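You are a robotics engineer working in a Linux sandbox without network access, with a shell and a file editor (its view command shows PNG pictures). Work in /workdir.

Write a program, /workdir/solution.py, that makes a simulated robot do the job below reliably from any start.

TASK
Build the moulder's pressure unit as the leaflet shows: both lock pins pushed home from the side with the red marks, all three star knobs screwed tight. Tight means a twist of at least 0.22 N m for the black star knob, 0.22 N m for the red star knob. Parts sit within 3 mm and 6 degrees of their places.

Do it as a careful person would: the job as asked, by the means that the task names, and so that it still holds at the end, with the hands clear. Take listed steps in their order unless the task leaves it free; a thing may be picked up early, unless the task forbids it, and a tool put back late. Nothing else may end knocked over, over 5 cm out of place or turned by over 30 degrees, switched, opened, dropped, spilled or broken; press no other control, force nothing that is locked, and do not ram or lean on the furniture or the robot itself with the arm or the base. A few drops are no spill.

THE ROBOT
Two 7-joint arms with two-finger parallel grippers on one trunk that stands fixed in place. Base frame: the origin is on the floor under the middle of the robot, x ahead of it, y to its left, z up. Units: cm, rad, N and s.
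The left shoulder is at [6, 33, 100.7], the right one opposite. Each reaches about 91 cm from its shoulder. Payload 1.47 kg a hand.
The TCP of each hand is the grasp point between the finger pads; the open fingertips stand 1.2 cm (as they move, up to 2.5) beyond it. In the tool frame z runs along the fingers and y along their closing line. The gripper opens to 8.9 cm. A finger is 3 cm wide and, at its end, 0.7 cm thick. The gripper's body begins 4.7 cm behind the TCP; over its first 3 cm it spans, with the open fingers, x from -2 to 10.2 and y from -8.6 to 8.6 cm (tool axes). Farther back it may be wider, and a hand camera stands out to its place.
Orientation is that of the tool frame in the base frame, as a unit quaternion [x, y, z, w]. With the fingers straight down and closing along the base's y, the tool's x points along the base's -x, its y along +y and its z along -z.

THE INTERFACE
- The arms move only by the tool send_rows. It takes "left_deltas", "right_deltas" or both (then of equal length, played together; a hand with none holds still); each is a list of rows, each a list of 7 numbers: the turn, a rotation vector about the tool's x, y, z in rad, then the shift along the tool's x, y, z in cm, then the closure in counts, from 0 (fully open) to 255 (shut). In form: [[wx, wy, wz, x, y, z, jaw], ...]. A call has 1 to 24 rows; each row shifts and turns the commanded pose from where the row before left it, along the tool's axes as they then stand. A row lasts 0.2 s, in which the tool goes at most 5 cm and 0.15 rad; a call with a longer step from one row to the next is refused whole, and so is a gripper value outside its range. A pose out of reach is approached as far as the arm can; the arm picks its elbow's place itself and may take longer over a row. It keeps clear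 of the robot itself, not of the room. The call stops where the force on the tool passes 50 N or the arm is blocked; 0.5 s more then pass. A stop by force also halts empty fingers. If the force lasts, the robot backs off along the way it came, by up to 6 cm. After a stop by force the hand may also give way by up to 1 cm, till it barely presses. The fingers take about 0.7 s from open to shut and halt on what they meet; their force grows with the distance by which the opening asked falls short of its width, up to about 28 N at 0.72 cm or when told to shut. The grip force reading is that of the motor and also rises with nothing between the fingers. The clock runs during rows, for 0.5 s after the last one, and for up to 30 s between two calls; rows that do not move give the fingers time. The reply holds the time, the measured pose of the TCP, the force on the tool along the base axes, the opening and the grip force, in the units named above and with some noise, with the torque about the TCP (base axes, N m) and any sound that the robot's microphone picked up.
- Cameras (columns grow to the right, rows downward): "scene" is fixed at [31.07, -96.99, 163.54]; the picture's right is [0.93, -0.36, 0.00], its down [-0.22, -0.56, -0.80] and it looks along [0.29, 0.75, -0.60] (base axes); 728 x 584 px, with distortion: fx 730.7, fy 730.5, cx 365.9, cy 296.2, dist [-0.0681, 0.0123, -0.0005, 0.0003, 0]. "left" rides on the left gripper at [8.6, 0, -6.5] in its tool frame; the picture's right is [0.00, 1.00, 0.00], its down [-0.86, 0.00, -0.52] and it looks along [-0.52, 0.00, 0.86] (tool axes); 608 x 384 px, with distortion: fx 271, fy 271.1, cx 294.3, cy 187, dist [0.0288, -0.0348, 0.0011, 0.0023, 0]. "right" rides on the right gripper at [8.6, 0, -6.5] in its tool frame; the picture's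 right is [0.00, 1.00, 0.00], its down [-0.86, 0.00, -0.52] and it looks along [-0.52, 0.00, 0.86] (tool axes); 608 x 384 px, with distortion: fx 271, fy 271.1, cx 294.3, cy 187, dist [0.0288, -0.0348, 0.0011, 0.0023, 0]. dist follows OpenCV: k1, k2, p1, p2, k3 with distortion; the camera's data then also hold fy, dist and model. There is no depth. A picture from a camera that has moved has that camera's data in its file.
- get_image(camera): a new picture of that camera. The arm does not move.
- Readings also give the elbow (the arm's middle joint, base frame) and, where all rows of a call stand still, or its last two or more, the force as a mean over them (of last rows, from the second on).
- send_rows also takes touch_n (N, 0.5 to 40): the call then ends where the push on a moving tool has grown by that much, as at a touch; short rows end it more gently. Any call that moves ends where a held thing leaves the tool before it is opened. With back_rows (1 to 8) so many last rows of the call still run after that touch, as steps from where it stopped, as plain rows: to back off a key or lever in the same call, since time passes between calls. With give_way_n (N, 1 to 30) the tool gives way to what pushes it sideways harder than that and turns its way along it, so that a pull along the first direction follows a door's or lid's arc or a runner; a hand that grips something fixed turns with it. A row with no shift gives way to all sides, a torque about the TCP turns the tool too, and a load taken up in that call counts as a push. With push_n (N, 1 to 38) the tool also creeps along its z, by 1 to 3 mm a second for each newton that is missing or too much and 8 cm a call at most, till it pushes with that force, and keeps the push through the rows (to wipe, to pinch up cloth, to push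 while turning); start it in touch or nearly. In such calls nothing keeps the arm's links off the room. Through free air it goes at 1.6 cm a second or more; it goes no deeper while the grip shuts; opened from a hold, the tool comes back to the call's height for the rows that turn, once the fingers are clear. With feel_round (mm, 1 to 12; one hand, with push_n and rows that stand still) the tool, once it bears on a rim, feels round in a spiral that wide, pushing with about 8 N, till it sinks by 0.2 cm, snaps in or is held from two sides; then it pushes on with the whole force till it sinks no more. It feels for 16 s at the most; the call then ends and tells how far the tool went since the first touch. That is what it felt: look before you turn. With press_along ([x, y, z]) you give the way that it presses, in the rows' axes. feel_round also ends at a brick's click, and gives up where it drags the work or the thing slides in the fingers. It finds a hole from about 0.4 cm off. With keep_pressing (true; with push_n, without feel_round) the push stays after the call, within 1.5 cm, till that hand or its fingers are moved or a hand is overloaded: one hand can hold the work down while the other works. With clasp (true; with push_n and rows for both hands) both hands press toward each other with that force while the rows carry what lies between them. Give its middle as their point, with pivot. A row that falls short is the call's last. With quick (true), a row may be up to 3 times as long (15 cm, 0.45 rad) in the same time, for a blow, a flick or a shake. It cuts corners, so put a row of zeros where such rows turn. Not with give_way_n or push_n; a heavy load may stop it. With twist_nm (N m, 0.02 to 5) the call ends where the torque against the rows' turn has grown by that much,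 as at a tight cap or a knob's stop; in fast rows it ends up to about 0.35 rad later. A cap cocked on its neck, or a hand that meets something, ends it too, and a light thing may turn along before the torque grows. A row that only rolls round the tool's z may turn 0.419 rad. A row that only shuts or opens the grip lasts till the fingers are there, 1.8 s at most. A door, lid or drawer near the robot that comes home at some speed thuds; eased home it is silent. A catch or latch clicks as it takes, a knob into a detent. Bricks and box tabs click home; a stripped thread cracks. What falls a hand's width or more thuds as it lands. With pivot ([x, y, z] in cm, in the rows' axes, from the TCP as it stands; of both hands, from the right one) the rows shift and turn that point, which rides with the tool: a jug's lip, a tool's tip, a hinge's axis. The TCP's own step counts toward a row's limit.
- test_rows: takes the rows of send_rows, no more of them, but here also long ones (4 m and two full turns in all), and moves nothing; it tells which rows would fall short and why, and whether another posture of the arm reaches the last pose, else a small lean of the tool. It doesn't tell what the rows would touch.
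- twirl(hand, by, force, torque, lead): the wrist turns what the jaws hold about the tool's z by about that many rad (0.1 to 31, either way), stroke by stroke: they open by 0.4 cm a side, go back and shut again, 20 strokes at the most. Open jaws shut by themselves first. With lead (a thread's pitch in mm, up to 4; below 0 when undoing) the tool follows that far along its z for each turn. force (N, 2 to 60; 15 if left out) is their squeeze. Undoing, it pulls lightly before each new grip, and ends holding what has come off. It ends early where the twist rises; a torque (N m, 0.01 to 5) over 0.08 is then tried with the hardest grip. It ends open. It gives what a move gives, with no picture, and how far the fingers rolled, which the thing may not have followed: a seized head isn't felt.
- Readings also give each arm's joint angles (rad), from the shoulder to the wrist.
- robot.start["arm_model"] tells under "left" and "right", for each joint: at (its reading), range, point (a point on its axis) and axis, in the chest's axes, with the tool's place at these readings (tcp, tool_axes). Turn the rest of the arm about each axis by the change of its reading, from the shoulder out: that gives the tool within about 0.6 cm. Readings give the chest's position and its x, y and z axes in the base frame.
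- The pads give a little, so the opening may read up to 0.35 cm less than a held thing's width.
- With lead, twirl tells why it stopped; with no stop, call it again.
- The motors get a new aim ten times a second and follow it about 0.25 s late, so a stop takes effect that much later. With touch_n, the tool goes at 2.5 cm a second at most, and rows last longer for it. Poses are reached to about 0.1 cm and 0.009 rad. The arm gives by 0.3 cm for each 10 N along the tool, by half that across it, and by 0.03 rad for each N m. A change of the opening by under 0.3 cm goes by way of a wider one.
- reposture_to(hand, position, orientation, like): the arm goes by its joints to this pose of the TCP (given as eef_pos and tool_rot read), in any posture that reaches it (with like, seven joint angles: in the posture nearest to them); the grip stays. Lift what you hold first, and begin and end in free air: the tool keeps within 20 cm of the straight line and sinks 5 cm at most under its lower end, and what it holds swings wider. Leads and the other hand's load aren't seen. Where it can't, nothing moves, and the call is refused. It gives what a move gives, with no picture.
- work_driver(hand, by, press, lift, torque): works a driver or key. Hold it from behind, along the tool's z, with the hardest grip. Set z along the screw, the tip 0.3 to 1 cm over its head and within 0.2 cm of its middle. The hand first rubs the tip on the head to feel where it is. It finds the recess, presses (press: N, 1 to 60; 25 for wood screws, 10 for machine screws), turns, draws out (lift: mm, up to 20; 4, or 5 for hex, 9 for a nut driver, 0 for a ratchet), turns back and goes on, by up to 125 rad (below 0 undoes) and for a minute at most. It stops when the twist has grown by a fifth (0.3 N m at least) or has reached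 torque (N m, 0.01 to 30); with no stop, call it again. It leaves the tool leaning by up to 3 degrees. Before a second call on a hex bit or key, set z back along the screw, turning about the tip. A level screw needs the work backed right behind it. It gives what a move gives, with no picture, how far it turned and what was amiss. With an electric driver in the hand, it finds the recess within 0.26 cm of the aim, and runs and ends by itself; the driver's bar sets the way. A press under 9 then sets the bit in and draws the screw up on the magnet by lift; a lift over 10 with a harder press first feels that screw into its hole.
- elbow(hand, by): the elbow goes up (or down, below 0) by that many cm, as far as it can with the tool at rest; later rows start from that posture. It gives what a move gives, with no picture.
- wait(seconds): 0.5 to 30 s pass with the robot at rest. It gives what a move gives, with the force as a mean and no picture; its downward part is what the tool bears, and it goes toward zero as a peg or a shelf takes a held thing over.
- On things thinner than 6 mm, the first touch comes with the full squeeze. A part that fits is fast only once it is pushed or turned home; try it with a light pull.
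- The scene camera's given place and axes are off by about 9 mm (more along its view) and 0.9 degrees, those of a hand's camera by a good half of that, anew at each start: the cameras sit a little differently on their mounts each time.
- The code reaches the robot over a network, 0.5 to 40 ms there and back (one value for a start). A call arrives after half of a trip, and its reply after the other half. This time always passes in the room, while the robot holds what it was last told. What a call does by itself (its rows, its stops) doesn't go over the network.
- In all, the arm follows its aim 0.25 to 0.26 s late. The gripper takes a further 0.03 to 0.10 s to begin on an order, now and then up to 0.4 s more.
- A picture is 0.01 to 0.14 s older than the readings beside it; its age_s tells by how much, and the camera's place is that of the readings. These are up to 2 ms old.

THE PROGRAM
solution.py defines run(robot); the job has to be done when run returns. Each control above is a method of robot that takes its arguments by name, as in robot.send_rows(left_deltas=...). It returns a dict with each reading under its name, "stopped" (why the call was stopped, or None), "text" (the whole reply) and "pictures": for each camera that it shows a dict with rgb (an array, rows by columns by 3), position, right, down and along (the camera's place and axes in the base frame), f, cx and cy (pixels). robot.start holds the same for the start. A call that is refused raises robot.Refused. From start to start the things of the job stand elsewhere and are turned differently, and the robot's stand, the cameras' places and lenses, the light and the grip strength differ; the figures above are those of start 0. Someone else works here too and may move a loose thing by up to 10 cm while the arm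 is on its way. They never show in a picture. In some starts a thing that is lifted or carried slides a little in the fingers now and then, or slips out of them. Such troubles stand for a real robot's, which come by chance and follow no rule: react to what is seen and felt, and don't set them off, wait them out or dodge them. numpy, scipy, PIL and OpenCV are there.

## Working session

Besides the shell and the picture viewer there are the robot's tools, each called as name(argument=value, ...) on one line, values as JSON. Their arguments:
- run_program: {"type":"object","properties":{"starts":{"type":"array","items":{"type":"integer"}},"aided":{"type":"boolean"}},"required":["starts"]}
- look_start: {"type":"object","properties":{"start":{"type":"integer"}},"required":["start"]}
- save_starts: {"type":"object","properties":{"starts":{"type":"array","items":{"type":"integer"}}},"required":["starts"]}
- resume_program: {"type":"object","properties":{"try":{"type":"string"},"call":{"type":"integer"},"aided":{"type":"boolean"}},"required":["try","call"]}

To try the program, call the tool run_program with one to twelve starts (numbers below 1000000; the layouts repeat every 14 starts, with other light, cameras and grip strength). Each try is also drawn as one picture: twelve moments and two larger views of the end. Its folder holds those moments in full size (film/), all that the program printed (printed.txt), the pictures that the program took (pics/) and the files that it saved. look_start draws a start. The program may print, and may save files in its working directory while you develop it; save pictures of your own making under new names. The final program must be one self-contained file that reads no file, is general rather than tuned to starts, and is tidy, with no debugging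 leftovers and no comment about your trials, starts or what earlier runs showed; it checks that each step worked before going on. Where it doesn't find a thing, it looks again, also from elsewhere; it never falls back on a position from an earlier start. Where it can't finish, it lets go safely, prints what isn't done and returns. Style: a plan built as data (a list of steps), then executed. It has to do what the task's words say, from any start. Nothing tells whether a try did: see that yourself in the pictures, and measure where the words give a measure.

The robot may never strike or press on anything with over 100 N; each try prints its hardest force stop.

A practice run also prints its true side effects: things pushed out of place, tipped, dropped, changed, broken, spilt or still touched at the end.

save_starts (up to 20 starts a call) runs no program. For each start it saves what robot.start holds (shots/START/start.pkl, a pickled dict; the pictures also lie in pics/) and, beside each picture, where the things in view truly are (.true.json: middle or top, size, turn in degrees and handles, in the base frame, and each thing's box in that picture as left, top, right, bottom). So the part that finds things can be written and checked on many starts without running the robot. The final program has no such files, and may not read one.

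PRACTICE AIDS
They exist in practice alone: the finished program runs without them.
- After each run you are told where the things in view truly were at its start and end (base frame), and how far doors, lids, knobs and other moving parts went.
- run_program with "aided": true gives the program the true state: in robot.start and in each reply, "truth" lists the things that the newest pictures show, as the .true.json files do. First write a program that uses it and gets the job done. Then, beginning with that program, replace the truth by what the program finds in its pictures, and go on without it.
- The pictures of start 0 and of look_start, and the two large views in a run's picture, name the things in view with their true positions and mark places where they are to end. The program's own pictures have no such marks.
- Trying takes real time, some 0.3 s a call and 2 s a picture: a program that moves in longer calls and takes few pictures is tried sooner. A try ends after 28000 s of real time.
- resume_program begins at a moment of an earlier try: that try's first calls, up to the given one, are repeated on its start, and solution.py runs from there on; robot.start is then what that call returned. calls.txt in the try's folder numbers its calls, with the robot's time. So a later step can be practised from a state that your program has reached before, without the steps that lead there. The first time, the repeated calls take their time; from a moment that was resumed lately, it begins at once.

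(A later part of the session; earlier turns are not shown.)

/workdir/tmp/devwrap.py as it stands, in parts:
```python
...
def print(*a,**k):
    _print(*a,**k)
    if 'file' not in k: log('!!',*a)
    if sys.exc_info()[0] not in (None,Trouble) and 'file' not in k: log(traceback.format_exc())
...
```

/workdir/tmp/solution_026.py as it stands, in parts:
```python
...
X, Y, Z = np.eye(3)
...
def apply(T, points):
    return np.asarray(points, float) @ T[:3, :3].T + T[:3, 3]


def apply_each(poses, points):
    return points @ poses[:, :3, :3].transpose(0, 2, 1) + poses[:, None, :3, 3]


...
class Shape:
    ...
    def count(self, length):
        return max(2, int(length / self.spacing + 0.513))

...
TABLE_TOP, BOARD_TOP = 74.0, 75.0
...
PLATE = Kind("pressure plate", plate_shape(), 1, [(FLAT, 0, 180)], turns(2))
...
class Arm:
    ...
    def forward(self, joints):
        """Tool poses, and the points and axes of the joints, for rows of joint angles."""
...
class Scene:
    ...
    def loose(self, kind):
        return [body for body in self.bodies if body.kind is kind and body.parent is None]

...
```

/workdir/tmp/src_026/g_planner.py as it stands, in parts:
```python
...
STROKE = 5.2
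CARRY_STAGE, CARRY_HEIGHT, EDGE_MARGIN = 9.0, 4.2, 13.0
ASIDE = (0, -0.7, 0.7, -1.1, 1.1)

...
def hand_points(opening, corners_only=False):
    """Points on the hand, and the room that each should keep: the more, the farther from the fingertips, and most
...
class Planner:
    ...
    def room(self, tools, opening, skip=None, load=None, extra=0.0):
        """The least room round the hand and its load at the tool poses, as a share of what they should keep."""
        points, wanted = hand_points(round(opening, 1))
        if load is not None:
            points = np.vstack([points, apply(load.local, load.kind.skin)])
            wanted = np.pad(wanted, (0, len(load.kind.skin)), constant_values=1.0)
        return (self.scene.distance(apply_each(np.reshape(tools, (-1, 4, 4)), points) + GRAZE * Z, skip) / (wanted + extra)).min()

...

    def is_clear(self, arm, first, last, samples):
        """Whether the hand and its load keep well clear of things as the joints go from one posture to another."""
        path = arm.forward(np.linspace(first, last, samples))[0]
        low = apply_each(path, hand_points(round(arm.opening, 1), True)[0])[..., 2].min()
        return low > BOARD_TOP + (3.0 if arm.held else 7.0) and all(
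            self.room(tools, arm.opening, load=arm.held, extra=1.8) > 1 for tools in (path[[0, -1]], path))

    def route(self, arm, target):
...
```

View /workdir/tmp/a.png

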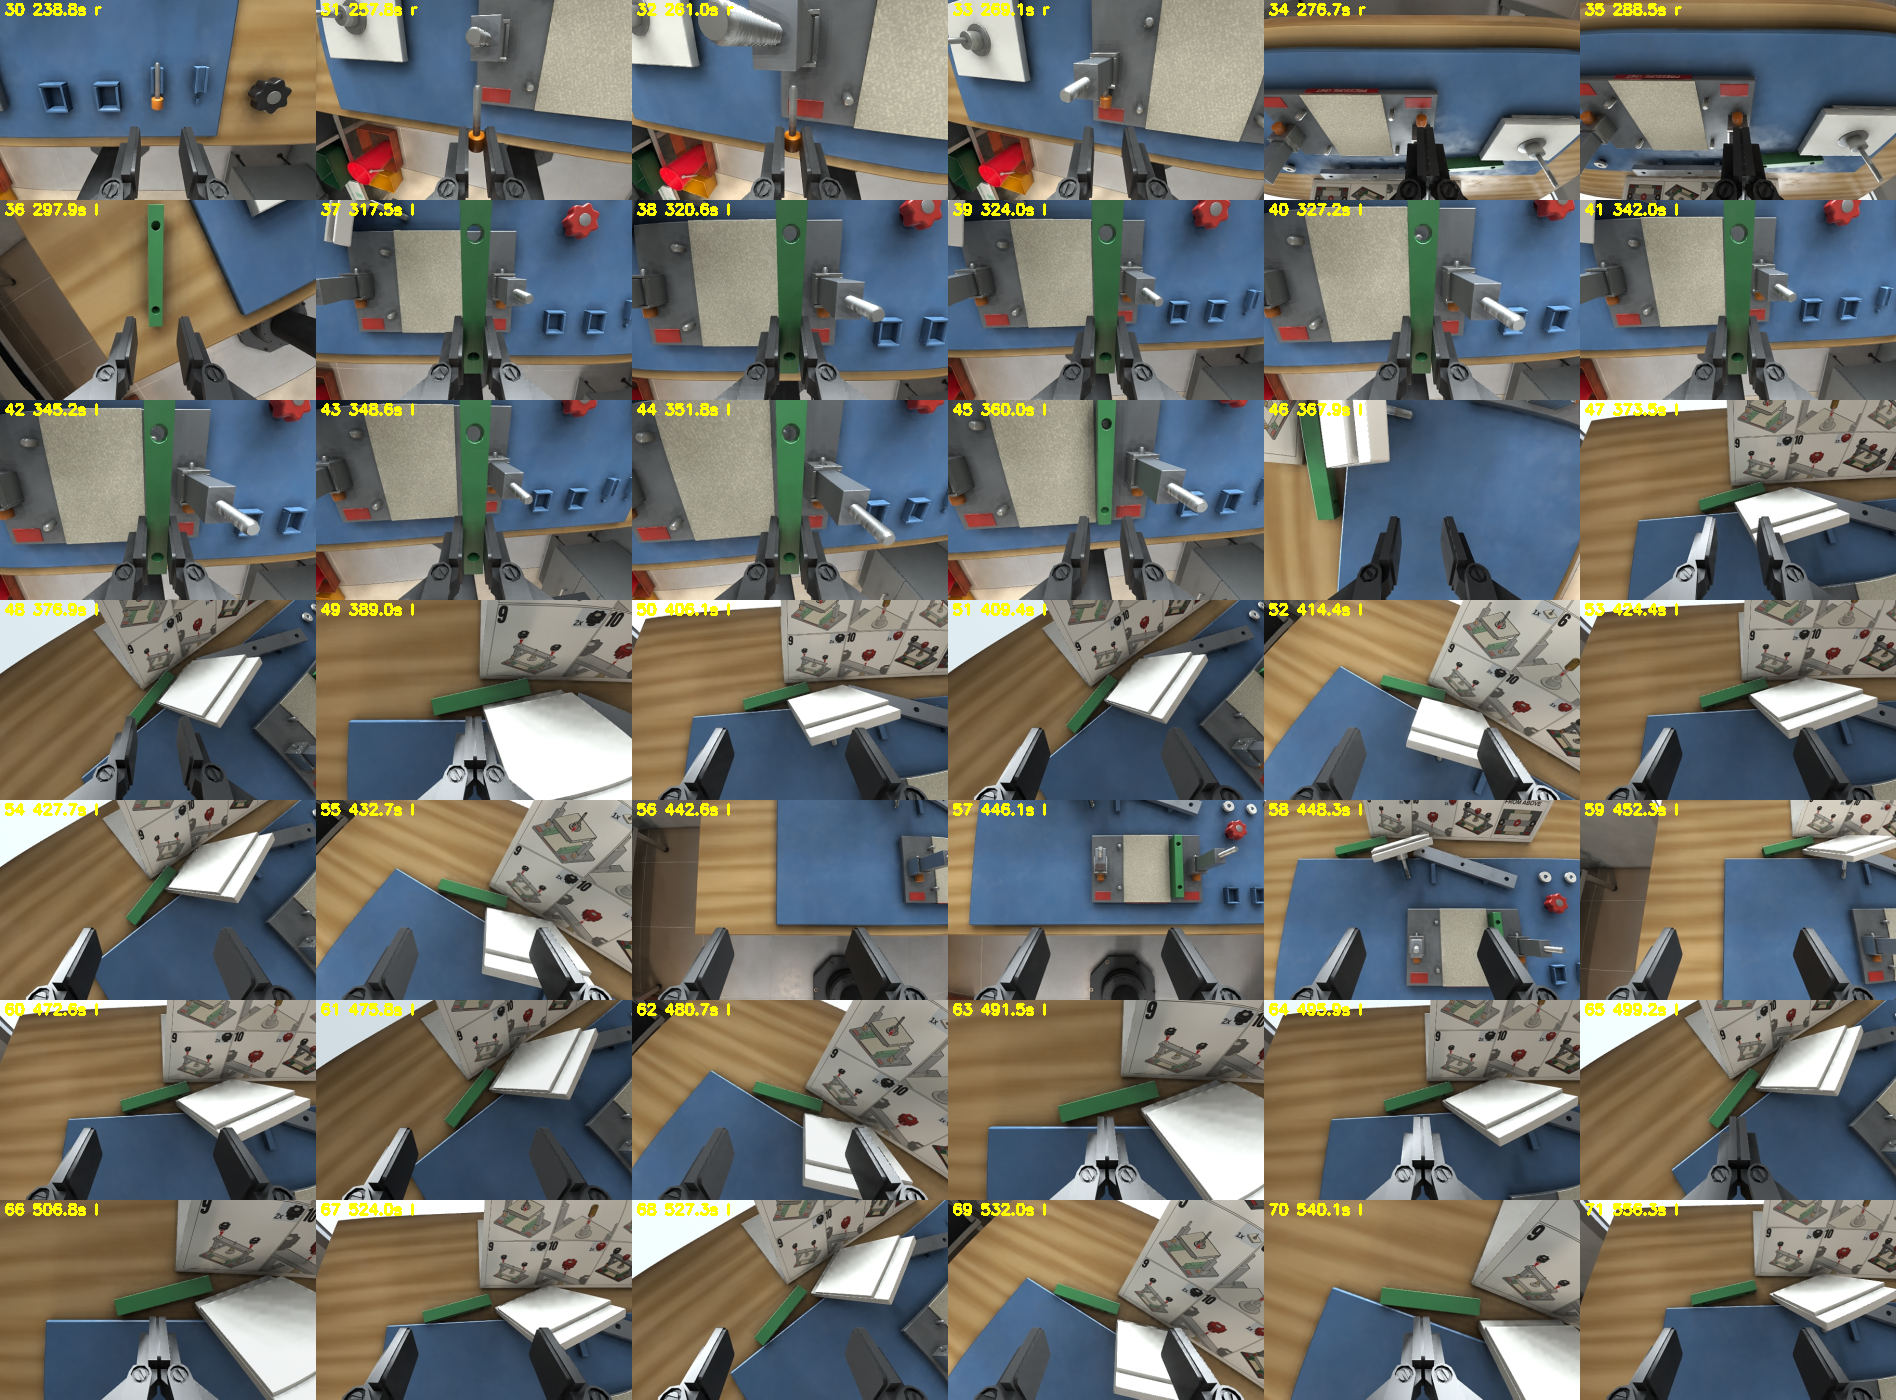

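```bash
cd /workdir && python - <<'EOF'
import cv2,numpy as np,glob
fs=sorted(glob.glob('runs/026_start519/film/*.png'))[2:6]
ims=[cv2.imread(f) for f in fs]; print(ims[0].shape)
cv2.imwrite('tmp/a.png',np.vstack([np.hstack(ims[:2]),np.hstack(ims[2:])]))
EOF
awk '$2>285 && $2<322' runs/026_start519/calls.txt; sed -n 1,275p src/f_scene.py
```

```text
(400, 640, 3)
182 285.4 s send_rows
183 286.1 s send_rows
184 287.4 s send_rows
185 288.5 s wait
186 288.5 s get_image
187 290.3 s send_rows
188 293.3 s reposture_to
189 295.2 s reposture_to
190 296.9 s send_rows
191 297.9 s wait
192 297.9 s get_image
193 299.9 s send_rows
194 301.8 s send_rows
195 302.9 s send_rows
196 304.2 s send_rows
197 305.8 s send_rows
198 306.8 s reposture_to
199 307.8 s reposture_to
200 308.8 s reposture_to
201 309.8 s reposture_to
202 311.3 s wait
203 312.5 s reposture_to
204 313.7 s reposture_to
205 314.8 s reposture_to
206 316.4 s send_rows
207 317.5 s wait
208 317.5 s get_image
209 319.6 s send_rows
210 320.6 s wait
211 320.6 s get_image

# ---------------------------------------------------------------- the things on the table

WORKSPACE = np.array([[48.0, 100.0], [-52.0, 72.0]])
TABLE_ROUND_BOARD = np.array([[-19.6, 28.0], [-55.0, 55.0]])
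LIKELY, CREDIBLE, SURE = 0.3, 0.45, 0.62

# How far a part may be from its seat: turns (degrees) about and shifts (cm) along its own axes.
PLAY = {BED: ([0, 0, 0.3], [0.1, 0.1, 0.05]), PLATE: ([0, 0, 0.4], [0.06, 0.15, 0.02]), BAR: ([0, 0, 0.2], [0.05, 0.05, 0.02]),
        UPRIGHT: ([0.2, 0.2, 0.5], [0.03, 0.03, 0]), PIN: ([0, 0, 0], [0.02, 0.02, 0.15]), GUIDE: ([0, 0, 0.2], [0.03, 0.03, 0])}


def ranks(merit, traits):
    """The rank by merit of each item among those with the same rounded traits."""
    groups = np.unique(np.rint(traits) + 0.0, axis=0, return_inverse=True)[1].ravel()
    order = np.lexsort((-merit, groups))
    return (np.arange(len(order)) - np.searchsorted(groups[order], groups[order]))[np.argsort(order)]


class Hunt:
    """A random search for the poses of a thing that best suit some views: lying in its usual ways, or (for a share
    of the tries) tumbled anyhow onto what is under it."""
    CELL = 0.4

    def __init__(self, scene, kind, sights, area, tumbled=0.6):
        self.kind, self.sights, self.tumbled, self.area = kind, sights, tumbled, area
        self.random, self.hull = np.random.default_rng(0), spread_out(kind.skin, 60)
        grid = np.stack(np.meshgrid(*[np.arange(*limits, self.CELL) for limits in area], indexing="ij"), -1)
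        spots = grid.reshape(-1, 2)
        layers = [[body for body in scene.bodies if body.pose_in()[2, 3] < top] for top in (BOARD_TOP + SHOULDER, np.inf)]
        self.grounds = np.array([scene.ground(spots, filter(None, [scene.board, *bodies])).reshape(grid.shape[:2]) for bodies in layers])
        self.grounds = ndimage.minimum_filter(self.grounds, (1, 2, 2))
        self.core = kind.shape.centres[0]
        seeds = np.column_stack([np.tile(spots, (4, 1)), np.tile(self.grounds.ravel(), 2)])
        seeds[:, 2] += np.repeat([0.2, 1.0], len(seeds) // 2) * self.random.uniform(0.3, 1 + 0.6 * min(kind.shape.radius, 5), len(seeds))
        odds = sights.mean(seeds, lambda view: view.likeness(kind.colour)) ** 3 * (scene.behind_board(seeds) < 3)
        self.seeds = seeds[odds > 0.03]
        self.odds = odds[odds > 0.03] * (0.02 + sights.mean(self.seeds, sights.clutter) * (kind.shape.halves[0, :2].min() < 2))

    def clearance(self, poses):
        """How high each pose is above the nearer of the two grounds: without the bar's storey, and with it."""
        points = apply_each(poses, self.hull)
        cells = np.clip(np.rint((points[..., :2] - self.area[:, 0]) / self.CELL).astype(int), 0, np.array(self.grounds.shape[1:]) - 1)
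        low, high = (points[..., 2] - self.grounds[:, cells[..., 0], cells[..., 1]]).min(2)
        return np.where(np.abs(high) < np.abs(low), high, low)

    def sown(self, count):
        """Random poses on the ground at spots of the right colour, and which of them may tumble."""
        free = self.random.random(count) < self.tumbled
        lays = np.array([rest[0][:3, :3] for rest in self.kind.rests])[self.random.integers(len(self.kind.rests), size=count)]
        leans = self.random.normal(size=(count, 3)) * (free * self.random.choice([0.1, 0.4, 1.5], count))[:, None]
        poses = np.tile(np.eye(4), (count, 1, 1))
        poses[:, :3, :3] = rotation(np.outer(self.random.uniform(0, 2 * np.pi, count), Z)) @ rotation(leans) @ lays
        poses[:, :3, 3] = self.random.choice(self.seeds, count, p=self.odds / self.odds.sum()) - poses[:, :3, :3] @ self.core
        poses[:, 2, 3] -= self.clearance(poses)
        return poses, free

    def varied(self, poses, free, size):
        """The poses, each shifted and turned a little at random, and a few turned end for end."""
        steps = size * self.random.normal(size=(len(poses), 6)) * (self.random.random((len(poses), 6)) < 0.6)
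        steps[~free] *= [0, 0, 1, 1, 1, 0]
        middles, poses = poses[:, :3] @ np.r_[self.core, 1], poses.copy()
        poses[:, :3, :3] = rotation(1.3 * steps[:, :3] / self.kind.shape.radius) @ poses[:, :3, :3]
        poses[free & (self.random.random(len(poses)) < 0.1), :3, 1:3] *= -1
        poses[:, :3, 3] = middles + steps[:, 3:] - poses[:, :3, :3] @ self.core
        clearance = self.clearance(poses)
        poses[:, 2, 3] += np.where(free, clearance.clip(-0.15, 0.4), 0) - clearance
        return poses

    def leads(self):
        """Spot by spot, the best poses found."""
        if not len(self.seeds):
            return
        poses, free = map(np.concatenate, zip(*[self.sown(5000) for _ in range(8)]))
        merit = self.sights.colours(self.kind, poses, 8, 4)
        keep = np.argsort(-merit / (1 + ranks(merit, poses[:, :2, 3] / 3) / 500))[:8000]
        poses, free = poses[keep], free[keep]
        for blur, count, size in ((4, 300, 0.5), (4, 150, 0.4), (3, 100, 0.3), (2, 60, 0.2), (1.5, 40, 0.12), (1, 40, 0)):
            poses = self.kind.righted(poses)
            merit = self.sights.colours(self.kind, poses) * (0.1 + self.sights.edges(self.kind, poses, blur)) * np.where(free, 0.92, 1)
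            spots = poses[:, :3] @ np.r_[self.core, 1]
            merit *= ((spots[:, :2] > self.area[:, 0]) & (spots[:, :2] < self.area[:, 1])).all(1)
            keep = np.flatnonzero(ranks(merit, np.column_stack([spots / 1.5, 1.4 * poses[:, :3, 2], free])) == 0)
            keep = keep[np.argsort(-merit[keep] / (1 + 6 * ranks(merit[keep], spots[keep, :2] / 8) / count))[:count]]
            poses, free, merit = poses[keep], free[keep], merit[keep]
            if size:
                brood = np.tile(np.arange(len(poses)), 3000 // count)
                poses, free = np.vstack([poses, self.varied(poses[brood], free[brood], size)]), np.r_[free, free[brood]]
        while len(poses):
            here = np.linalg.norm((poses - poses[0])[:, :2] @ np.r_[self.core, 1], axis=1) < 1 + 0.5 * self.kind.shape.radius
            good = here & (merit >= 0.7 * merit[0])
            yield [*poses[good & ~free][:2], *poses[good & free][:4]]
            poses, free, merit = poses[~here], free[~here], merit[~here]


class Scene:
    """Where everything is believed to be."""

    def __init__(self):
        self.board = None
        self.bodies = []

    def one(self, kind):
        return self.board if kind is BOARD else next(body for body in self.bodies if body.kind is kind)

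    def loose(self, kind):
        return [body for body in self.bodies if body.kind is kind and body.parent is None]

    @contextlib.contextmanager
    def without(self, part):
        bodies, self.bodies = self.bodies, [body for body in self.bodies if body is not part]
        try:
            yield
        finally:
            self.bodies = bodies

    def locate(self, seat):
        """The pose in which a part is let go at a seat, and the way into it, in the room."""
        host = self.one(seat.host).pose_in()
        return host @ seat.let_go, host[:3, :3] @ seat.way

    def distance(self, points, skip=None):
        """How far points are from the table and what is on it; exact up to a few centimetres."""
        x, y, z = flat = np.ascontiguousarray(points.reshape(-1, 3).T, np.float32)
        nearest = z - TABLE_TOP
        for body in filter(None, [self.board, *self.bodies]):
            if body is not skip and not isinstance(body.parent, Arm):
                shape, T = body.kind.shape, body.pose_in()
                middle, reach = apply(T, shape.middle).tolist(), (np.abs(T[:3, :3]) @ (shape.high - shape.middle) + 5).tolist()
                near = np.flatnonzero((np.abs(x - middle[0]) < reach[0]) & (np.abs(y - middle[1]) < reach[1]) & (z < middle[2] + reach[2]))
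                if len(near):
                    nearest[near] = np.minimum(nearest[near], shape.distance((T[:3, :3].T @ (flat[:, near] - T[:3, 3:])).T))
        return nearest.reshape(points.shape[:-1])

    def behind_board(self, points):
        """How deep points are in the space where the leaflet leans."""
        x, y, z = np.moveaxis(points if self.board is None else apply(inverse(self.board.local), points), -1, 0)
        return np.zeros_like(x) if self.board is None else np.maximum(0, np.minimum(y - 17.5 - 0.47 * (z + 1), 28 - np.abs(x)))

    def ground(self, spots, bodies=()):
        """The height of the table, the board or the bodies at each spot (x, y)."""
        points = np.column_stack([spots, np.full(len(spots), TABLE_TOP)])
        if self.board is None:
            return np.full(len(spots), BOARD_TOP)
        on_board = (np.abs(apply(inverse(self.board.local), points)[:, :2]) < BOARD.shape.high[:2]).all(1)
        heights = np.where(on_board, BOARD_TOP, TABLE_TOP)
        for body in bodies:
            T, shape = body.pose_in(), body.kind.shape
            eye = T[:3, 3] + 1000 * Z
            near, back = passing(shape, T, eye, unit(points - eye)), inverse(T)
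            if len(near):
                entry = shape.entry(apply(back, eye), apply(back, points[near])).min(0)
                heights[near] = np.maximum(heights[near], eye[2] + entry * (TABLE_TOP - eye[2]))
        return heights

    def lies_flat(self, kind, T):
        """Whether a thing at a pose lies on something in one of its usual ways."""
        usual = np.array([rest[0] for rest in kind.rests] + list(kind.holders))
        lean = np.abs(np.arcsin(usual[:, 2, :3].clip(-1, 1)) - np.arcsin(T[2, :3].clip(-1, 1)))[:, 2 * kind.round:]
        return lean.max(1).min() < 0.03 and abs(self.distance(apply(T, kind.skin)).min()) < 0.18

    def is_on_bed(self, part):
        return (np.abs(apply(inverse(self.one(BED).local) @ part.local, part.kind.skin)) < BED.shape.high)[:, :2].all(1).any()

    def is_borne(self, kind, T):
        """Whether the weight of a thing at a pose is over the points at which it touches other things."""
        points = apply(T, kind.skin)
        distances = self.distance(points)
        return abs(distances.min()) < 0.4 and is_over(points.mean(0), points[distances < 0.4], 0.6)

    def best_of(self, kind, starts, sights):
        """The body that fits the views best from any of these poses, and its rating. The rating is low if its edges
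        all run one way or belong to known things, or if its colour goes on round it."""
        closest = closest_views(sights.views, apply(starts[0], kind.shape.middle))

        def fitted(start, flat, count=2, jump=5 + int(kind.shape.radius), reaches=(3,)):
            body, (lean, rise) = Body(kind, start), (0.5, 0.06) if flat else (5, 0.5)
            slack = body.slack([lean, lean, 6], [0.4, 0.4, rise], pose(apply(start, kind.shape.middle)))
            fit(closest[:count], [body], {body: slack}, self.bodies, (jump,), reaches)
            support, shown = edge_support(closest[:count], [body], self.bodies)
            odds = (1 if flat else 0.92) * (1 if self.is_borne(kind, body.local) else 0.7) * shown / (shown + 6)
            odds *= 1 if abs(start[2, 2]) > 0.7 else kind.tipped
            return odds * support * np.sqrt(sights.colours(kind, body.local[None])[0]), body.local, flat

        rivals = [fitted(T @ turn(Z, spin), self.lies_flat(kind, T)) for T in starts for spin in kind.spins]
        _, T, flat = max(rivals, key=FIRST)
        rivals += [fitted(T @ pose(slide), flat) for slide in kind.slides]
        finalists = sorted(rivals, key=FIRST)[-3:]
        rating, T, _ = max((fitted(T, flat, 4, 4, (3, 2, 1.5, 1.5)) for _, T, flat in finalists), key=FIRST)
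        body = Body(kind, T)
        doubts = 2 * weakest_support(closest[:4], body, self.bodies), 0.2 + 5 * sights.edges(kind, T[None], 1)[0]
        return body, rating * np.clip([*doubts, 1.2 - 1.3 * sights.spill(kind, T)], 0, 1).prod()

    def search(self, kind, views, expected=(), favour=0.15, near=None, rounds=3):
        """The likeliest thing of a kind in the views (and near a point), other than the known bodies; and its rating.
        The expected poses are tried first, and with some favour."""
        table = self.board.local[:2, 3:] + TABLE_ROUND_BOARD
        area = table if near is None else np.clip(near[:2, None] + np.array([-14, 14]), table[:, :1], table[:, 1:])
        sights, best = Sights(views, [self.board, *self.bodies]), (None, 0.0)
        twins = [body for body in self.bodies if body.kind is kind]
        sights.disregard(twins)

        def leads():
            for T in expected:
                yield [T], favour, twins
            hunt = Hunt(self, kind, sights, area)
            for _ in range(rounds):
                for starts in itertools.islice(hunt.leads(), 6):
                    yield starts, 0.0, self.bodies

        for starts, bonus, others in leads():
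            body, rating = self.best_of(kind, starts, sights)
            if rating + bonus > best[1] and not any(overlap(body, other) for other in others):
                best = body, rating + bonus
                if rating > SURE:
                    break
        return best

    def keep_up(self, views):
        """Follow the loose things that the views show; someone may have moved them."""
        for body in [body for body in self.bodies if body.parent is None]:
            riders = [other for other in self.bodies if other.rides_on(body)]
            fit(views, riders, {body: body.slack([0, 0, 0.5], [0.1, 0.1, 0.01])}, self.bodies, reaches=(3, 2))
            support, shown = edge_support(views, riders, self.bodies)
            if body.kind is not BED and shown > 30 and support < 0.25:
                with self.without(body):
                    found, rating = self.search(body.kind, views, near=body.local[:3, 3], rounds=1)
                body.local = found.local if rating > CREDIBLE else body.local

    def find_board(self, views):
        spots = np.stack(np.meshgrid(*[np.arange(*limits, 0.5) for limits in WORKSPACE], [BOARD_TOP]), -1)[:, :, 0]
        blue = Sights(views, ()).mean(spots.reshape(-1, 3), lambda view: view.likeness("blue"))
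        blue = ndimage.binary_opening(blue.reshape(spots.shape[:2]) > 0.5, iterations=2)
        if blue.sum() < 2000:
            raise Trouble("the board is not in sight")
        centre, size, yaw = cv2.minAreaRect(spots[blue][:, :2].astype(np.float32))
        yaw = (yaw + 90 * (size[0] < size[1])) % 180 - 180
        self.board = Body(BOARD, shift(*centre, BOARD_TOP) @ turn(Z, yaw))
        fit(views, [self.board], {self.board: self.board.slack([0, 0, 2], [1, 1, 0])}, self.bodies, (12,), (5, 3, 2, 2))

    def find_pad(self, views):
        """Roughly where the bed's pad is."""
        starts = next(Hunt(self, PAD, Sights(views, ()), WORKSPACE, tumbled=0).leads(), None)
        if starts is None:
            raise Trouble("the bed is not in sight")
        return Body(PAD, starts[0])

    def calibrate(self, views, pad):
        """Find how the cameras sit on the hands, and the bed, from views of the bed."""
        views = [view for view in views if np.linalg.norm(view.camera[:3, 3] - pad.local[:3, 3]) < 42]

        def mounts():
            return {view.arm.camera: view.arm.camera.slack([0.7] * 3, [0.6] * 3) for view in views}

        fit(views, [pad], {**mounts(), pad: pad.slack([0, 0, 3], [1, 1, 0])}, reaches=(20, 14, 8, 5, 3))
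        beds = pad.local @ PAD.alike
        bed = Body(BED, beds[Sights(views, ()).colours(BED, beds).argmax()])
        fit(views, [bed], {**mounts(), bed: bed.slack([0, 0, 3], [1, 1, 0.02])}, reaches=(3, 2, 1.5, 1.5, 1.5))
        if min(edge_support([view for view in views if view.arm.camera is camera], [bed], ())[0] for camera in mounts()) < 0.45:
            raise Trouble("the views of the bed do not agree")
        return bed

    def add_parts(self, views):
        for kind in PARTS:
            for number in range(kind.count):
                body, rating = self.search(kind, views, [self.board.local @ T for T in kind.holders[number:number + 1]])
                if rating > CREDIBLE:
                    self.bodies.append(body)

    def unit(self):
        return [body for body in self.bodies if body.rides_on(self.one(BED))]

    def track_unit(self, view, cm=0.3, degrees=1.0):
        """Fit the bed and the parts on it to a view; returns how well the view bears them out."""
        bed, members = self.one(BED), self.unit()
```

View /workdir/tmp/a.png

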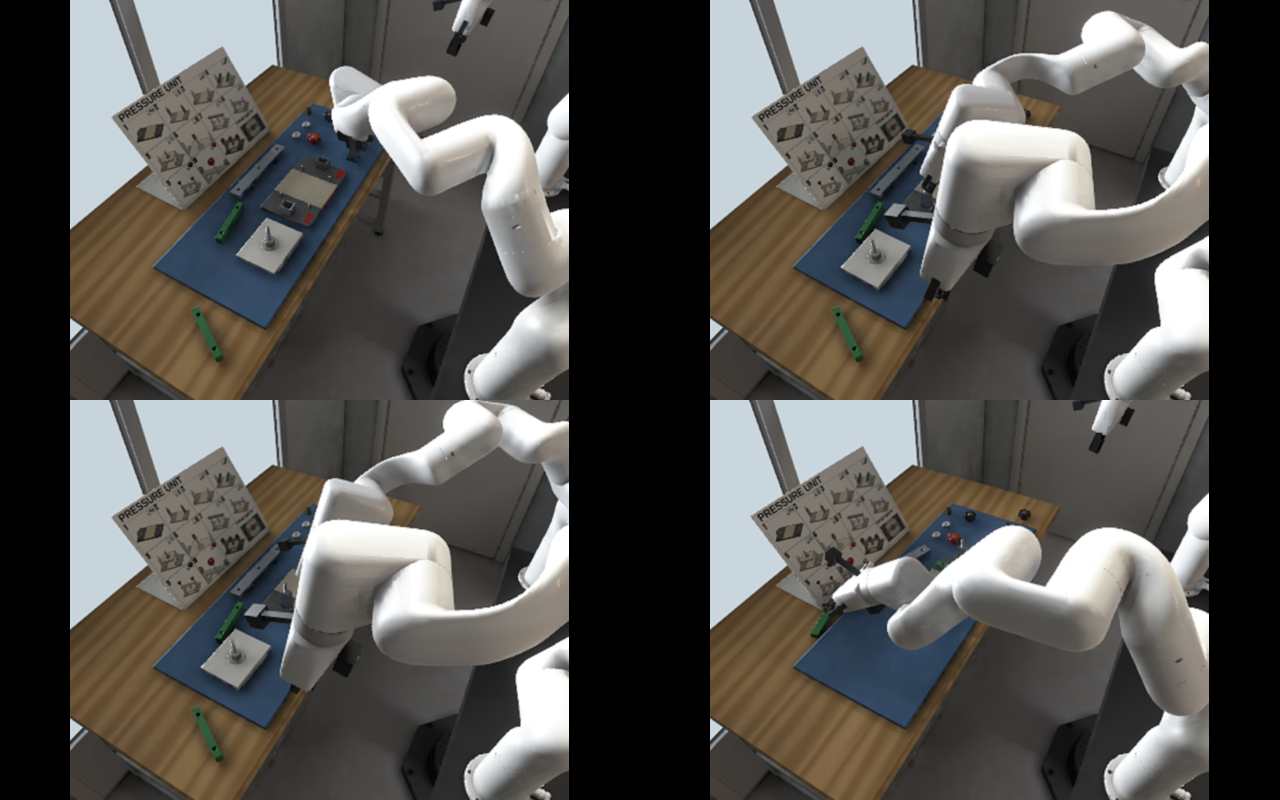

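```bash
cd /workdir && cat > solution.py <<'EOF'
def run(robot):
    print({k: v for k, v in robot.start.items() if k.startswith("left") or k in ("time_s", "stopped", "text")})
    robot.get_image(camera="scene")
    robot.get_image(camera="left")
EOF
cat src/d_arm.py | sed -n 95,219p; grep -n "PLATE_TOP\|BOSS_TOP\|BOARD_TOP =" src/c_parts.py | head
```

```text
        return self.reading("joint angles")

    def pose_in(self, view=None):
        return view.tool if view is not None and view.arm is self else self.tool

    def bearing(self, position):
        return np.degrees(np.arctan2(position[1] - self.shoulder[1], position[0] - self.shoulder[0]))

    def spare_reach(self, tools):
        """How much farther the arm could stretch at each tool pose."""
        x, y, z = np.einsum("nij,ni->jn", tools[:, :3, :3], self.shoulder - tools[:, :3, 3])
        return self.span - np.hypot(np.hypot(x, y) - self.wrist_aside, z + self.wrist_back)

    def forward(self, joints):
        """Tool poses, and the points and axes of the joints, for rows of joint angles."""
        change = np.atleast_2d(joints) - self.zero
        T = np.tile(np.eye(4), (len(change), 1, 1))
        points, axes = np.empty((2, len(change), 7, 3))
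        for j, (point, axis) in enumerate(zip(self.points, self.axes)):
            points[:, j], axes[:, j] = T[:, :3, :3] @ point + T[:, :3, 3], T[:, :3, :3] @ axis
            K, angle = skew(axis), change[:, j, None, None]
            T[:, :3, :3] = T[:, :3, :3] @ (np.eye(3) + np.sin(angle) * K + (1 - np.cos(angle)) * K @ K)
            T[:, :3, 3] = points[:, j] - T[:, :3, :3] @ point
        return T @ self.home, points, axes

    def elbow_up(self, tools):
        """Rough joint angles for tool poses."""
        wrist = tools[:, :3, 3] - 12 * tools[:, :3, 2] - self.shoulder
        joints = np.tile([0, 0.4, 0, 1.4, 0, 1.3, 0], (len(tools), 1))
        joints[:, 0] = np.arctan2(wrist[:, 1], wrist[:, 0]) * self.axes[0, 2]
        T, _, axes = self.forward(joints)
        swing = unit(np.cross(tools[:, :3, 2], T[:, :3, 2])) * np.radians(angle_between(tools[:, :3, 2], T[:, :3, 2]))[:, None]
        wanted = Rotation.from_rotvec(swing).apply(tools[:, :3, 0])
        joints[:, 6] = np.arctan2((np.cross(T[:, :3, 0], wanted) * axes[:, 6]).sum(1), (T[:, :3, 0] * wanted).sum(1))
        return joints

    def solve(self, tools, like=None):
        """Joint angles for tool poses, like the given ones or with the elbow up; and whether each pose is reached."""
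        tools = np.reshape(tools, (-1, 4, 4))
        joints = self.elbow_up(tools) if like is None else np.tile(like, (len(tools), 1))
        miss, busy = np.zeros(len(tools)), np.arange(len(tools))
        for _ in range(30):
            joints = np.clip(joints, self.low, self.high)
            T, points, axes = self.forward(joints[busy])
            error = np.hstack([20 * rotation_vector(tools[busy, :3, :3] @ T[:, :3, :3].transpose(0, 2, 1)),
                               tools[busy, :3, 3] - T[:, :3, 3]])
            J = np.concatenate([20 * axes, np.cross(axes, T[:, None, :3, 3] - points)], 2)
            urge = (J @ error[..., None])[..., 0]
            J[((joints[busy] <= self.low) & (urge < 0)) | ((joints[busy] >= self.high) & (urge > 0))] = 0
            step = (J @ np.linalg.solve(J.transpose(0, 2, 1) @ J + 3 * np.eye(6), error[..., None]))[..., 0]
            joints[busy] += step / np.maximum(1, np.abs(step).max(1, keepdims=True) / 0.4)
            miss[busy] = np.linalg.norm(error, axis=1)
            busy = busy[miss[busy] > 0.02]
            if not len(busy):
                break
        return np.clip(joints, self.low, self.high), miss < 0.05

    def send(self, steps, **options):
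        """Play rows made of these steps; returns why the robot stopped early, or None."""
        for first in range(0, len(steps), 24):
            batch = steps[first:first + 24]
            reply = self.link.call("send_rows", **{f"{self.side}_deltas": [[*map(float, step), self.jaw] for step in batch]}, **options)
            for step in batch:
                self.aim = self.aim @ nudge(step)
            if reply["stopped"] or gap(self.aim, self.tool)[0] > 1.5:
                self.aim = self.tool
                return reply["stopped"] or "the hand fell short"
        return None

    def follow(self, *targets, pace=3.0, **options):
        """Go along straight lines through the targets, by pace cm a row."""
        steps, here = [], self.aim
        for target in targets:
            distance, angle = gap(here, target)
            count = int(max(1, np.ceil(distance / pace), np.ceil(angle / 7.5)))
            way = [blend(here, target, k / count) for k in range(count + 1)]
            steps += [step_of(inverse(a) @ b) for a, b in zip(way, way[1:])]
            here = target
        return self.send(steps, **options)

    def move(self, *targets, **options):
        stopped = self.follow(*targets, **options)
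        if stopped:
            raise Trouble(f"the {self.side} hand was stopped: {stopped}")

    def creep(self, *targets, pace=0.5, touch=6.0):
        """Go gently through the targets, making up for the joints' lag; returns whether the hand met something."""
        lag = self.aim @ inverse(self.tool)
        return self.follow(*[lag @ target for target in targets], pace=pace, touch_n=touch) is not None

    def roll(self, angle, pace, advance=0.0, **options):
        """Turn about the tool's z and advance along it; returns why the robot stopped early, or None."""
        count = int(np.ceil(abs(angle) / pace))
        return self.send([np.array([0, 0, angle, 0, 0, advance]) / count] * count, **options)

    def roll_back(self, target):
        """Go to a pose that differs from the present one by less than a turn backward about the tool's z."""
        angle = (np.radians(yaw_of(inverse(self.aim) @ target)) - 0.3) % (2 * np.pi) - 2 * np.pi + 0.3
        self.roll(angle, 0.4)
        self.move(target)

    def twist(self):
        """The torque about the vertical on the hand at rest."""
        self.link.call("wait", seconds=0.5)
        return self.reading("moment")[2]

    def swing(self, target, joints):
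        """Go by the joints to the target, in the given posture; by rows along the same path if that is refused."""
        try:
            reply = self.link.call("reposture_to", hand=self.side, position=target[:3, 3].tolist(), like=joints.tolist(),
                                   orientation=Rotation.from_matrix(target[:3, :3]).as_quat().tolist())
        except Trouble:
            return self.move(*self.forward(np.linspace(self.joints, joints, 13)[1:-1])[0], target)
        self.aim = self.tool if reply["stopped"] else target
        if reply["stopped"] or gap(self.tool, target)[0] > 1.5:
            raise Trouble(f"the {self.side} arm did not get through: {reply['stopped']}")

    def set_opening(self, opening):
        if self.jaw != jaw_for(opening):
            self.jaw = jaw_for(opening)
            self.send([np.zeros(6)])

    def look(self):
        self.link.call("wait", seconds=0.5)
        return View(self.link.call("get_image", camera=self.side)["pictures"][self.side], self)
4:TABLE_TOP, BOARD_TOP = 74.0, 75.0
9:PLATE_HEIGHT, BOSS_TOP, PLATE_TOP = 2.9, 3.55, 8.4
67:    s.paint(None).cylinder(4.5, 1.7, 1.84, trust=(0, 0, 1)).cylinder(2.37, 1.75, BOSS_TOP, trust=(0, 0.7, 0.5))
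68:    return s.cylinder(0.75, BOSS_TOP, PLATE_TOP, trust=(0, 0.7, 0.3))
```

resume_program(try="026_start519", call=199, aided=true)

```text
start 519: the program ran to its end; ended at 308 s after 2 calls; force stops 0; side effects: pu guide1 is still touched; picture: runs/027_start519/film.png
truly, at the start (base frame, cm): moulder bed middle [65.4, 4.5, 77.0], turned -90.0 degrees; side guide middle [76.9, 24.7, 76.1], turned 10.0 degrees; bridge upright middle [59.5, -14.5, 80.2], turned -90.0 degrees; lock pin middle [60.9, -27.0, 76.3], turned -90.0 degrees; nylon washer middle [80.5, -15.5, 75.9], turned -90.0 degrees; side guide middle [63.3, 51.4, 75.1], turned -119.0 degrees; bridge upright middle [59.5, -21.0, 80.2], turned -90.0 degrees; lock pin middle [60.9, -32.0, 76.3], turned -90.0 degrees; nylon washer middle [80.5, -22.0, 75.9], turned -90.0 degrees; pressure plate middle [63.5, 26.0, 79.2], turned -90.0 degrees; gap sleeve middle [83.4, -28.9, 76.1], turned -44.0 degrees; bridge bar middle [81.5, 4.5, 76.5], turned -90.0 degrees; black star knob middle [59.5, -40.3, 75.3], turned 138.0 degrees; black star knob middle [75.1, -28.9, 76.3], turned 120.0 degrees; red star knob middle [74.0, -15.7, 76.3], turned 90.0 degrees
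truly, at the end (base frame, cm): moulder bed middle [65.4, 4.5, 77.0], turned -90.0 degrees; side guide middle [76.9, 24.7, 76.1], turned 10.0 degrees; bridge upright middle [65.5, -5.5, 81.5], turned -90.0 degrees; nylon washer middle [80.5, -15.5, 75.9], turned -90.0 degrees; side guide middle [69.7, 36.3, 81.8], turned -114.0 degrees; bridge upright middle [65.5, 14.5, 81.5], turned -90.0 degrees; nylon washer middle [80.5, -22.0, 75.9], turned -90.0 degrees; pressure plate middle [68.6, 33.1, 79.2], turned -91.0 degrees; gap sleeve middle [83.4, -28.9, 76.1], turned -44.0 degrees; bridge bar middle [81.5, 4.5, 76.5], turned -90.0 degrees; black star knob middle [59.5, -40.3, 75.3], turned 138.0 degrees; black star knob middle [75.1, -28.9, 76.3], turned 120.0 degrees; red star knob middle [74.0, -15.7, 76.3], turned 89.0 degrees; blue parts board middle [69.5, 4.5, 75.2], turned -90.0 degrees
{'stopped': None, 'text': 'time_s: 307.8\nleft_eef_pos: [66.61, 37.93, 84.2]\nleft_tool_rot: [0.969, -0.2, 0.133, 0.055]\nleft_contact_force: [-0.4, -1.4, 0.0]\nleft_moment: [0.05, -0.02, 0.0]\nleft_opening: 1.59\nleft_gripper_force: 27.6\nleft_joint angles: [-0.197, 0.471, 0.079, 1.857, 0.272, 0.614, -0.745]\nleft_elbow: [23.74, 36.25, 124.44]\nright_eef_pos: [42.02, -44.02, 104.06]\nright_tool_rot: [0.996, -0.001, 0.085, 0.001]\nright_contact_force: [-0.7, -0.2, 0.0]\nright_moment: [-0.02, -0.03, 0.01]\nright_opening: 0.0\nright_gripper_force: 22.1\nright_joint angles: [-0.302, -0.482, -0.019, 2.33, 0.047, 1.131, -0.335]\nright_elbow: [-2.54, -30.4, 129.0]\nchest position: [0.0, 0.0, 100.69]\nchest axes: [[1.0, 0.0, 0.0], [0.0, 1.0, 0.0], [0.0, 0.0, 1.0]]', 'time_s': 307.8, 'left_eef_pos': [66.61, 37.93, 84.2], 'left_tool_rot': [0.969, -0.2, 0.133, 0.055], 'left_contact_force':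 [-0.4, -1.4, 0.0], 'left_moment': [0.05, -0.02, 0.0], 'left_opening': 1.59, 'left_gripper_force': 27.6, 'left_joint angles': [-0.197, 0.471, 0.079, 1.857, 0.272, 0.614, -0.745], 'left_elbow': [23.74, 36.25, 124.44]}
```

```bash
cd /workdir && cp tmp/solution_026.py solution.py && export OMP_NUM_THREADS=1 OPENBLAS_NUM_THREADS=1
python - <<'EOF'
p='src/g_planner.py'; s=open(p).read()
def sub(a,b):
    global s
    assert s.count(a)==1,a
    s=s.replace(a,b)
sub('''CARRY_STAGE, CARRY_HEIGHT, EDGE_MARGIN = 9.0, 4.2, 13.0
''','''CARRY_STAGE, CARRY_HEIGHT, EDGE_MARGIN, PLATE_MARGIN = 9.0, 4.2, 13.0, 12.0
''')
sub('''    def is_clear(self, arm, first, last, samples):
        """Whether the hand and its load keep well clear of things as the joints go from one posture to another."""
        path = arm.forward(np.linspace(first, last, samples))[0]
        low = apply_each(path, hand_points(round(arm.opening, 1), True)[0])[..., 2].min()
        return low > BOARD_TOP + (3.0 if arm.held else 7.0) and all(
            self.room(tools, arm.opening, load=arm.held, extra=1.8) > 1 for tools in (path[[0, -1]], path))
''','''    def clears_plate(self, points):
        """Whether points keep above the loose plate's tall stem, or well away: it may have been moved since it was seen."""
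        tops = [max(apply(plate.local, PLATE.skin), key=Z.dot) for plate in self.scene.loose(PLATE)]
        return all((np.linalg.norm((points[points[..., 2] < top[2] + 1] - top)[:, :2], axis=1) > PLATE_MARGIN).all() for top in tops)

    def is_clear(self, arm, first, last, samples):
        """Whether the hand and its load keep well clear of things as the joints go from one posture to another."""
        path = arm.forward(np.linspace(first, last, samples))[0]
        hand = hand_points(round(arm.opening, 1), True)[0]
        load = apply(arm.held.local, arm.held.kind.skin) if arm.held else hand[:0]
        return (apply_each(path, hand)[..., 2].min() > BOARD_TOP + (3.0 if arm.held else 7.0)
                and self.clears_plate(apply_each(path, np.vstack([hand, load])))
                and all(self.room(tools, arm.opening, load=arm.held, extra=1.8) > 1 for tools in (path[[0, -1]], path)))
''')
open(p,'w').write(s)
EOF
cat tmp/t54.py; echo ------; cat tmp/dry.py; echo -----; cat tmp/t52.py | head -60
```

```text
exec(open('/workdir/tmp/dry.py').read().split("if __name__=='__main__':\n    for key")[0])
f=Planner.low_route; TS=[]; ST=[]
def g(P,arm,s,e):
    t=time.time(); r=f(P,arm,s,e); TS.append(time.time()-t)
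    ST.extend((gap(a[0],b[0])[0],np.abs(a[1]-b[1]).max()) for a,b in zip(r,r[1:]))
    if len(sys.argv)>2: print(arm.held.kind.name,' '.join('(%.0f %.0f %.0f)'%(*(T@arm.held.local)[:2,3],apply(T@arm.held.local,arm.held.kind.skin)[:,2].min()-75) for T,_ in r))
    return r
Planner.low_route=g
for key in eval(sys.argv[1]):
    R=dry(scene_of(key)[1] if key<14 else made_up(key)); print(key,R.worst,' '.join(R.notes))
print('time',np.percentile(TS,[50,90,100]),'stage cm, rad',np.percentile(ST,[50,90,100],axis=0).T)
------
# kinematic dry run of the whole job: ideal robot, ideal sight
exec(open('/workdir/tmp/drop.py').read().split("if __name__=='__main__':\n    out")[0])
class Dry:
    start=START0
    class Refused(Exception): pass
    def __init__(s): s.T={}; s.q={}; s.t=0; s.trail=[]; s.grab=0; s.worst=(9,None); s.notes=[]
    def bind(s,job):
        s.job=job; s.A={a.side:a for a in job.arms}
        for a in job.arms: s.T[a.side]=a.tool; s.q[a.side]=a.joints
    def reply(s,side,**k):
        T=s.T[side]; return {f'{side}_eef_pos':T[:3,3],f'{side}_tool_rot':Rotation.from_matrix(T[:3,:3]).as_quat(),f'{side}_joint angles':s.q[side],'stopped':None,**k}
    def passed(s,arm,Ts,secs,what):
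        for a,b in zip(Ts,Ts[1:]):
            dt=secs/(len(Ts)-1); s.t+=dt
            if arm.held: s.trail.append((s.step,arm.held.kind.name,what,s.t,dt,b@arm.held.local,(b-a)[:3,3]/dt))
        if what=='swing':
            r=s.job.planner.room(np.array(Ts),arm.opening,load=arm.held)
            if r<s.worst[0]: s.worst=(round(float(r),2),s.step)
    def send_rows(s,left_deltas=None,right_deltas=None,touch_n=None,**k):
        side='left' if left_deltas else 'right'; rows=left_deltas or right_deltas; arm=s.A[side]; Ts=[s.T[side]]
        for r in rows: Ts.append(Ts[-1]@nudge(np.array(r[:6])))
        for T in Ts[1::3]+Ts[-1:]: q,ok=arm.solve(T,s.q[side]); s.q[side]=q[0]
        if not ok[0] and gap(arm.forward(q)[0][0],Ts[-1])[0]>.3: s.notes.append(f'short{s.step}:{gap(arm.forward(q)[0][0],Ts[-1])[0]:.1f}')
        s.passed(arm,Ts,.5+max(.2*len(rows),gap(Ts[0],Ts[-1])[0]/2.5 if touch_n else 0),'rows'); s.T[side]=Ts[-1]
        o=float(np.interp(-rows[-1][6],[-255,-240,-220,-180,-120,-60,0],[0,.57,1.18,2.61,4.67,6.78,8.9]))
        return s.reply(side,**{f'{side}_opening':(arm.held_width if arm.held else s.grab) if rows[-1][6]==255 else o})
    def reposture_to(s,hand,position,orientation,like):
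        arm=s.A[hand]; T=pose(position,Rotation.from_quat(orientation).as_matrix()); q=arm.solve(T,np.array(like))[0][0]
        s.passed(arm,list(arm.forward(np.linspace(s.q[hand],q,6 if arm.held else 20))[0]),.8+np.abs(q-s.q[hand]).max(),'swing'); s.T[hand]=T; s.q[hand]=q
        return s.reply(hand)
    def wait(s,seconds):
        for a in s.job.arms:
            if a.held: s.passed(a,[a.tool,a.tool],seconds,'wait')
        return {'stopped':None}
class NoView:
    def against(s,o): return s
def _look(a):
    a.link.call('wait',seconds=.8); v=NoView(); v.camera=a.tool@CAMERA; return v
Arm.look=_look
Scene.track_unit=Scene.track_held=Scene.track_placed=lambda *a,**k:1.0
Job.refind=lambda *a:None
Job.tighten=lambda *a:True
Job.run_down=lambda *a:None
def _wrap(name,f):
    g=getattr(Job,name); setattr(Job,name,lambda j,*a,**k:f(g,j,*a,**k))
def _pick(g,j,c):
    R=j.arms[0].link.robot; R.grab=c.grips.width; R.notes+=[f'{R.step}:{c.arm.side[0]}{c.cost:.1f}']*int(c.cost>6)
    try: return g(j,c)
    finally: R.grab=0
_wrap('pick',_pick)
def _push(g,j,seat,push): g(j,seat,push); return 0.0
_wrap('push_pin',_push)
def _slide(g,j,c):
    R=j.arms[0].link.robot; part=c.part; T0=part.local; g(j,c); j.last_seen.clear(); j.scene.bodies.append(part); R.notes.append(f'slide{R.step}')
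    if c.grips.width<.2: part.local=T0; T=settle(j.scene,part,T0,pusher=(finger_shape(0),[T0@c.grip,c.goal]),secs=.7)
    else: T=settle(j.scene,part,moved(c.goal@inverse(c.grip),.2*Z),secs=.7)
    part.local=part.kind.righted(T[None])[0]
_wrap('drag',_slide); _wrap('shove',_slide)
def _deliver(g,j,arm,seat,goal):
    part=g(j,arm,seat,goal)
    if seat.host is BOARD:
        R=j.arms[0].link.robot; R.notes.append(f'via{R.step}'); part.local=part.kind.nearest_like(j.scene.board.local@seat.home,part.local)
    return part
_wrap('deliver',_deliver)
def dry(S,each=None):
    R=Dry(); j=Job(R); R.bind(j); j.scene=j.planner.scene=S; R.step=0
    for a in j.arms: a.set_opening(FULL_OPENING); j.park(a)
    for n,st in enumerate(PLAN[1:],1):
        R.step=n
        if each: each(n,S)
        try:
            if st.action.__name__=='lock' and n>15 and not j.planner.push(j.arms,j.seated[st.arguments[0]],st.arguments[0]): R.notes.append(f'nopush{n}')
            st.action(j,*st.arguments)
        except Trouble as t: R.notes.append(f'FAIL {st.name}: {t}'); break
    else: j.withdraw()
    return R
def made_up(seed):
    Q=np.random.default_rng(seed); A,S=scene_of(int(Q.integers(14))); y0=S.board.local[1,3]; bed=S.one(BED)
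    loose=[b for b in S.bodies if b.kind in (PLATE,GUIDE,SLEEVE,BLACK_KNOB,RED_KNOB)]; S.bodies=[b for b in S.bodies if b not in loose and b is not bed]
    def free(b,m):
        p=apply(b.local,b.kind.skin); p=p[::max(1,len(p)//400)]
        things=[apply(o.local,o.kind.skin) for o in S.bodies]+[apply(S.board.local,BOARD.skin[BOARD.skin[:,2]>0.1])]
        return KDTree(np.vstack(things)[:,:2]).query(p[:,:2])[0].min()>m and p[:,0].min()>50 and S.behind_board(p+3*X).max()==0
    while True:
        bed.local=shift(Q.uniform(58,71),y0+Q.uniform(-5,5),75)@turn(Z,Q.uniform(0,360))
        if free(bed,.8) and apply(bed.local,BED.skin)[:,0].min()>50.5: break
    S.bodies.append(bed)
    for b in loose:
        k=b.kind; left=k in (PLATE,GUIDE)
        while True:
            xy=(Q.uniform(53,80),y0+Q.uniform(15,50)) if left else (Q.uniform(51,80) if Q.random()<.8 else Q.uniform(80,92),y0+(Q.uniform(-48,-15) if Q.random()<.85 else Q.uniform(-15,12)))
            rest=k.rests[0] if left or Q.random()<.8 else k.rests[Q.integers(len(k.rests))]
            b.local=shift(*xy,75.05)@turn(Z,Q.uniform(0,360))@k.lying(rest)
            if not free(b,1.5): continue
            if not left and S.ground(np.array([xy]))[0]<75: b.local=moved(b.local,-Z)
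            b.local=k.righted(settle(S,b,b.local,secs=.8)[None])[0]
            if b.local[2,3]>73 and free(b,1): break
        S.bodies.append(b)
    return S
if __name__=='__main__':
    for key in eval(sys.argv[1]):
        t0=time.time(); S=scene_of(key)[1] if key<14 else made_up(key); B=S.one(BED).local; R=dry(S)
        print(key,f'bed({B[0,3]:.0f},{B[1,3]:.0f},{yaw_of(B):.0f})',R.worst,' '.join(R.notes),'%.0fs'%(time.time()-t0),flush=True)
-----
# where would a part end if it fell at a random moment of being held?
exec(open('/workdir/tmp/dry.py').read().split("if __name__=='__main__':\n    for key")[0])
Q=np.random.default_rng(int(sys.argv[3]) if len(sys.argv)>3 else 0); OUT=[]; RATE=float(os.environ.get('RATE',.6))
p0=Dry.passed
def passed(s,arm,Ts,secs,what):
    p0(s,arm,Ts,secs,what)
    if not arm.held: return
    dt=secs/(len(Ts)-1); S=s.job.scene; part=arm.held
    for a,b in zip(Ts,Ts[1:]):
        for _ in range(Q.poisson(RATE*dt)):
            T=blend(a,b,Q.random())@part.local; pts=apply(T,part.kind.skin)
            clear=S.distance(pts).min(); h=pts[:,2].min()-75
            if clear<.3: continue
            E=settle(S,part,T,np.r_[(b-a)[:3,3]/dt/100*Q.uniform(.5,1.4)+Q.normal(size=3)*.02,Q.normal(size=3)*Q.choice([1,3,6])],secs=2.0)
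            far=min(np.linalg.norm((E[:3,3]-x.shoulder)[:2]) for x in s.job.arms)>88
            OUT.append((KEY,s.step,part.kind.name,what,T[0,3],h,clear,np.linalg.norm((b-a)[:2,3])/dt,E[2,3]<70,far and E[2,3]>70,np.linalg.norm((T-S.one(BED).local)[:2,3]),E))
Dry.passed=passed
for KEY in eval(sys.argv[1]):
    R=dry(scene_of(KEY)[1] if KEY<14 else made_up(KEY)); print(KEY,'held %.0f s'%sum(t[4] for t in R.trail),'total %.0f'%R.t,R.worst,' '.join(R.notes),flush=True)
pickle.dump(OUT,open(sys.argv[2],'wb'))
```

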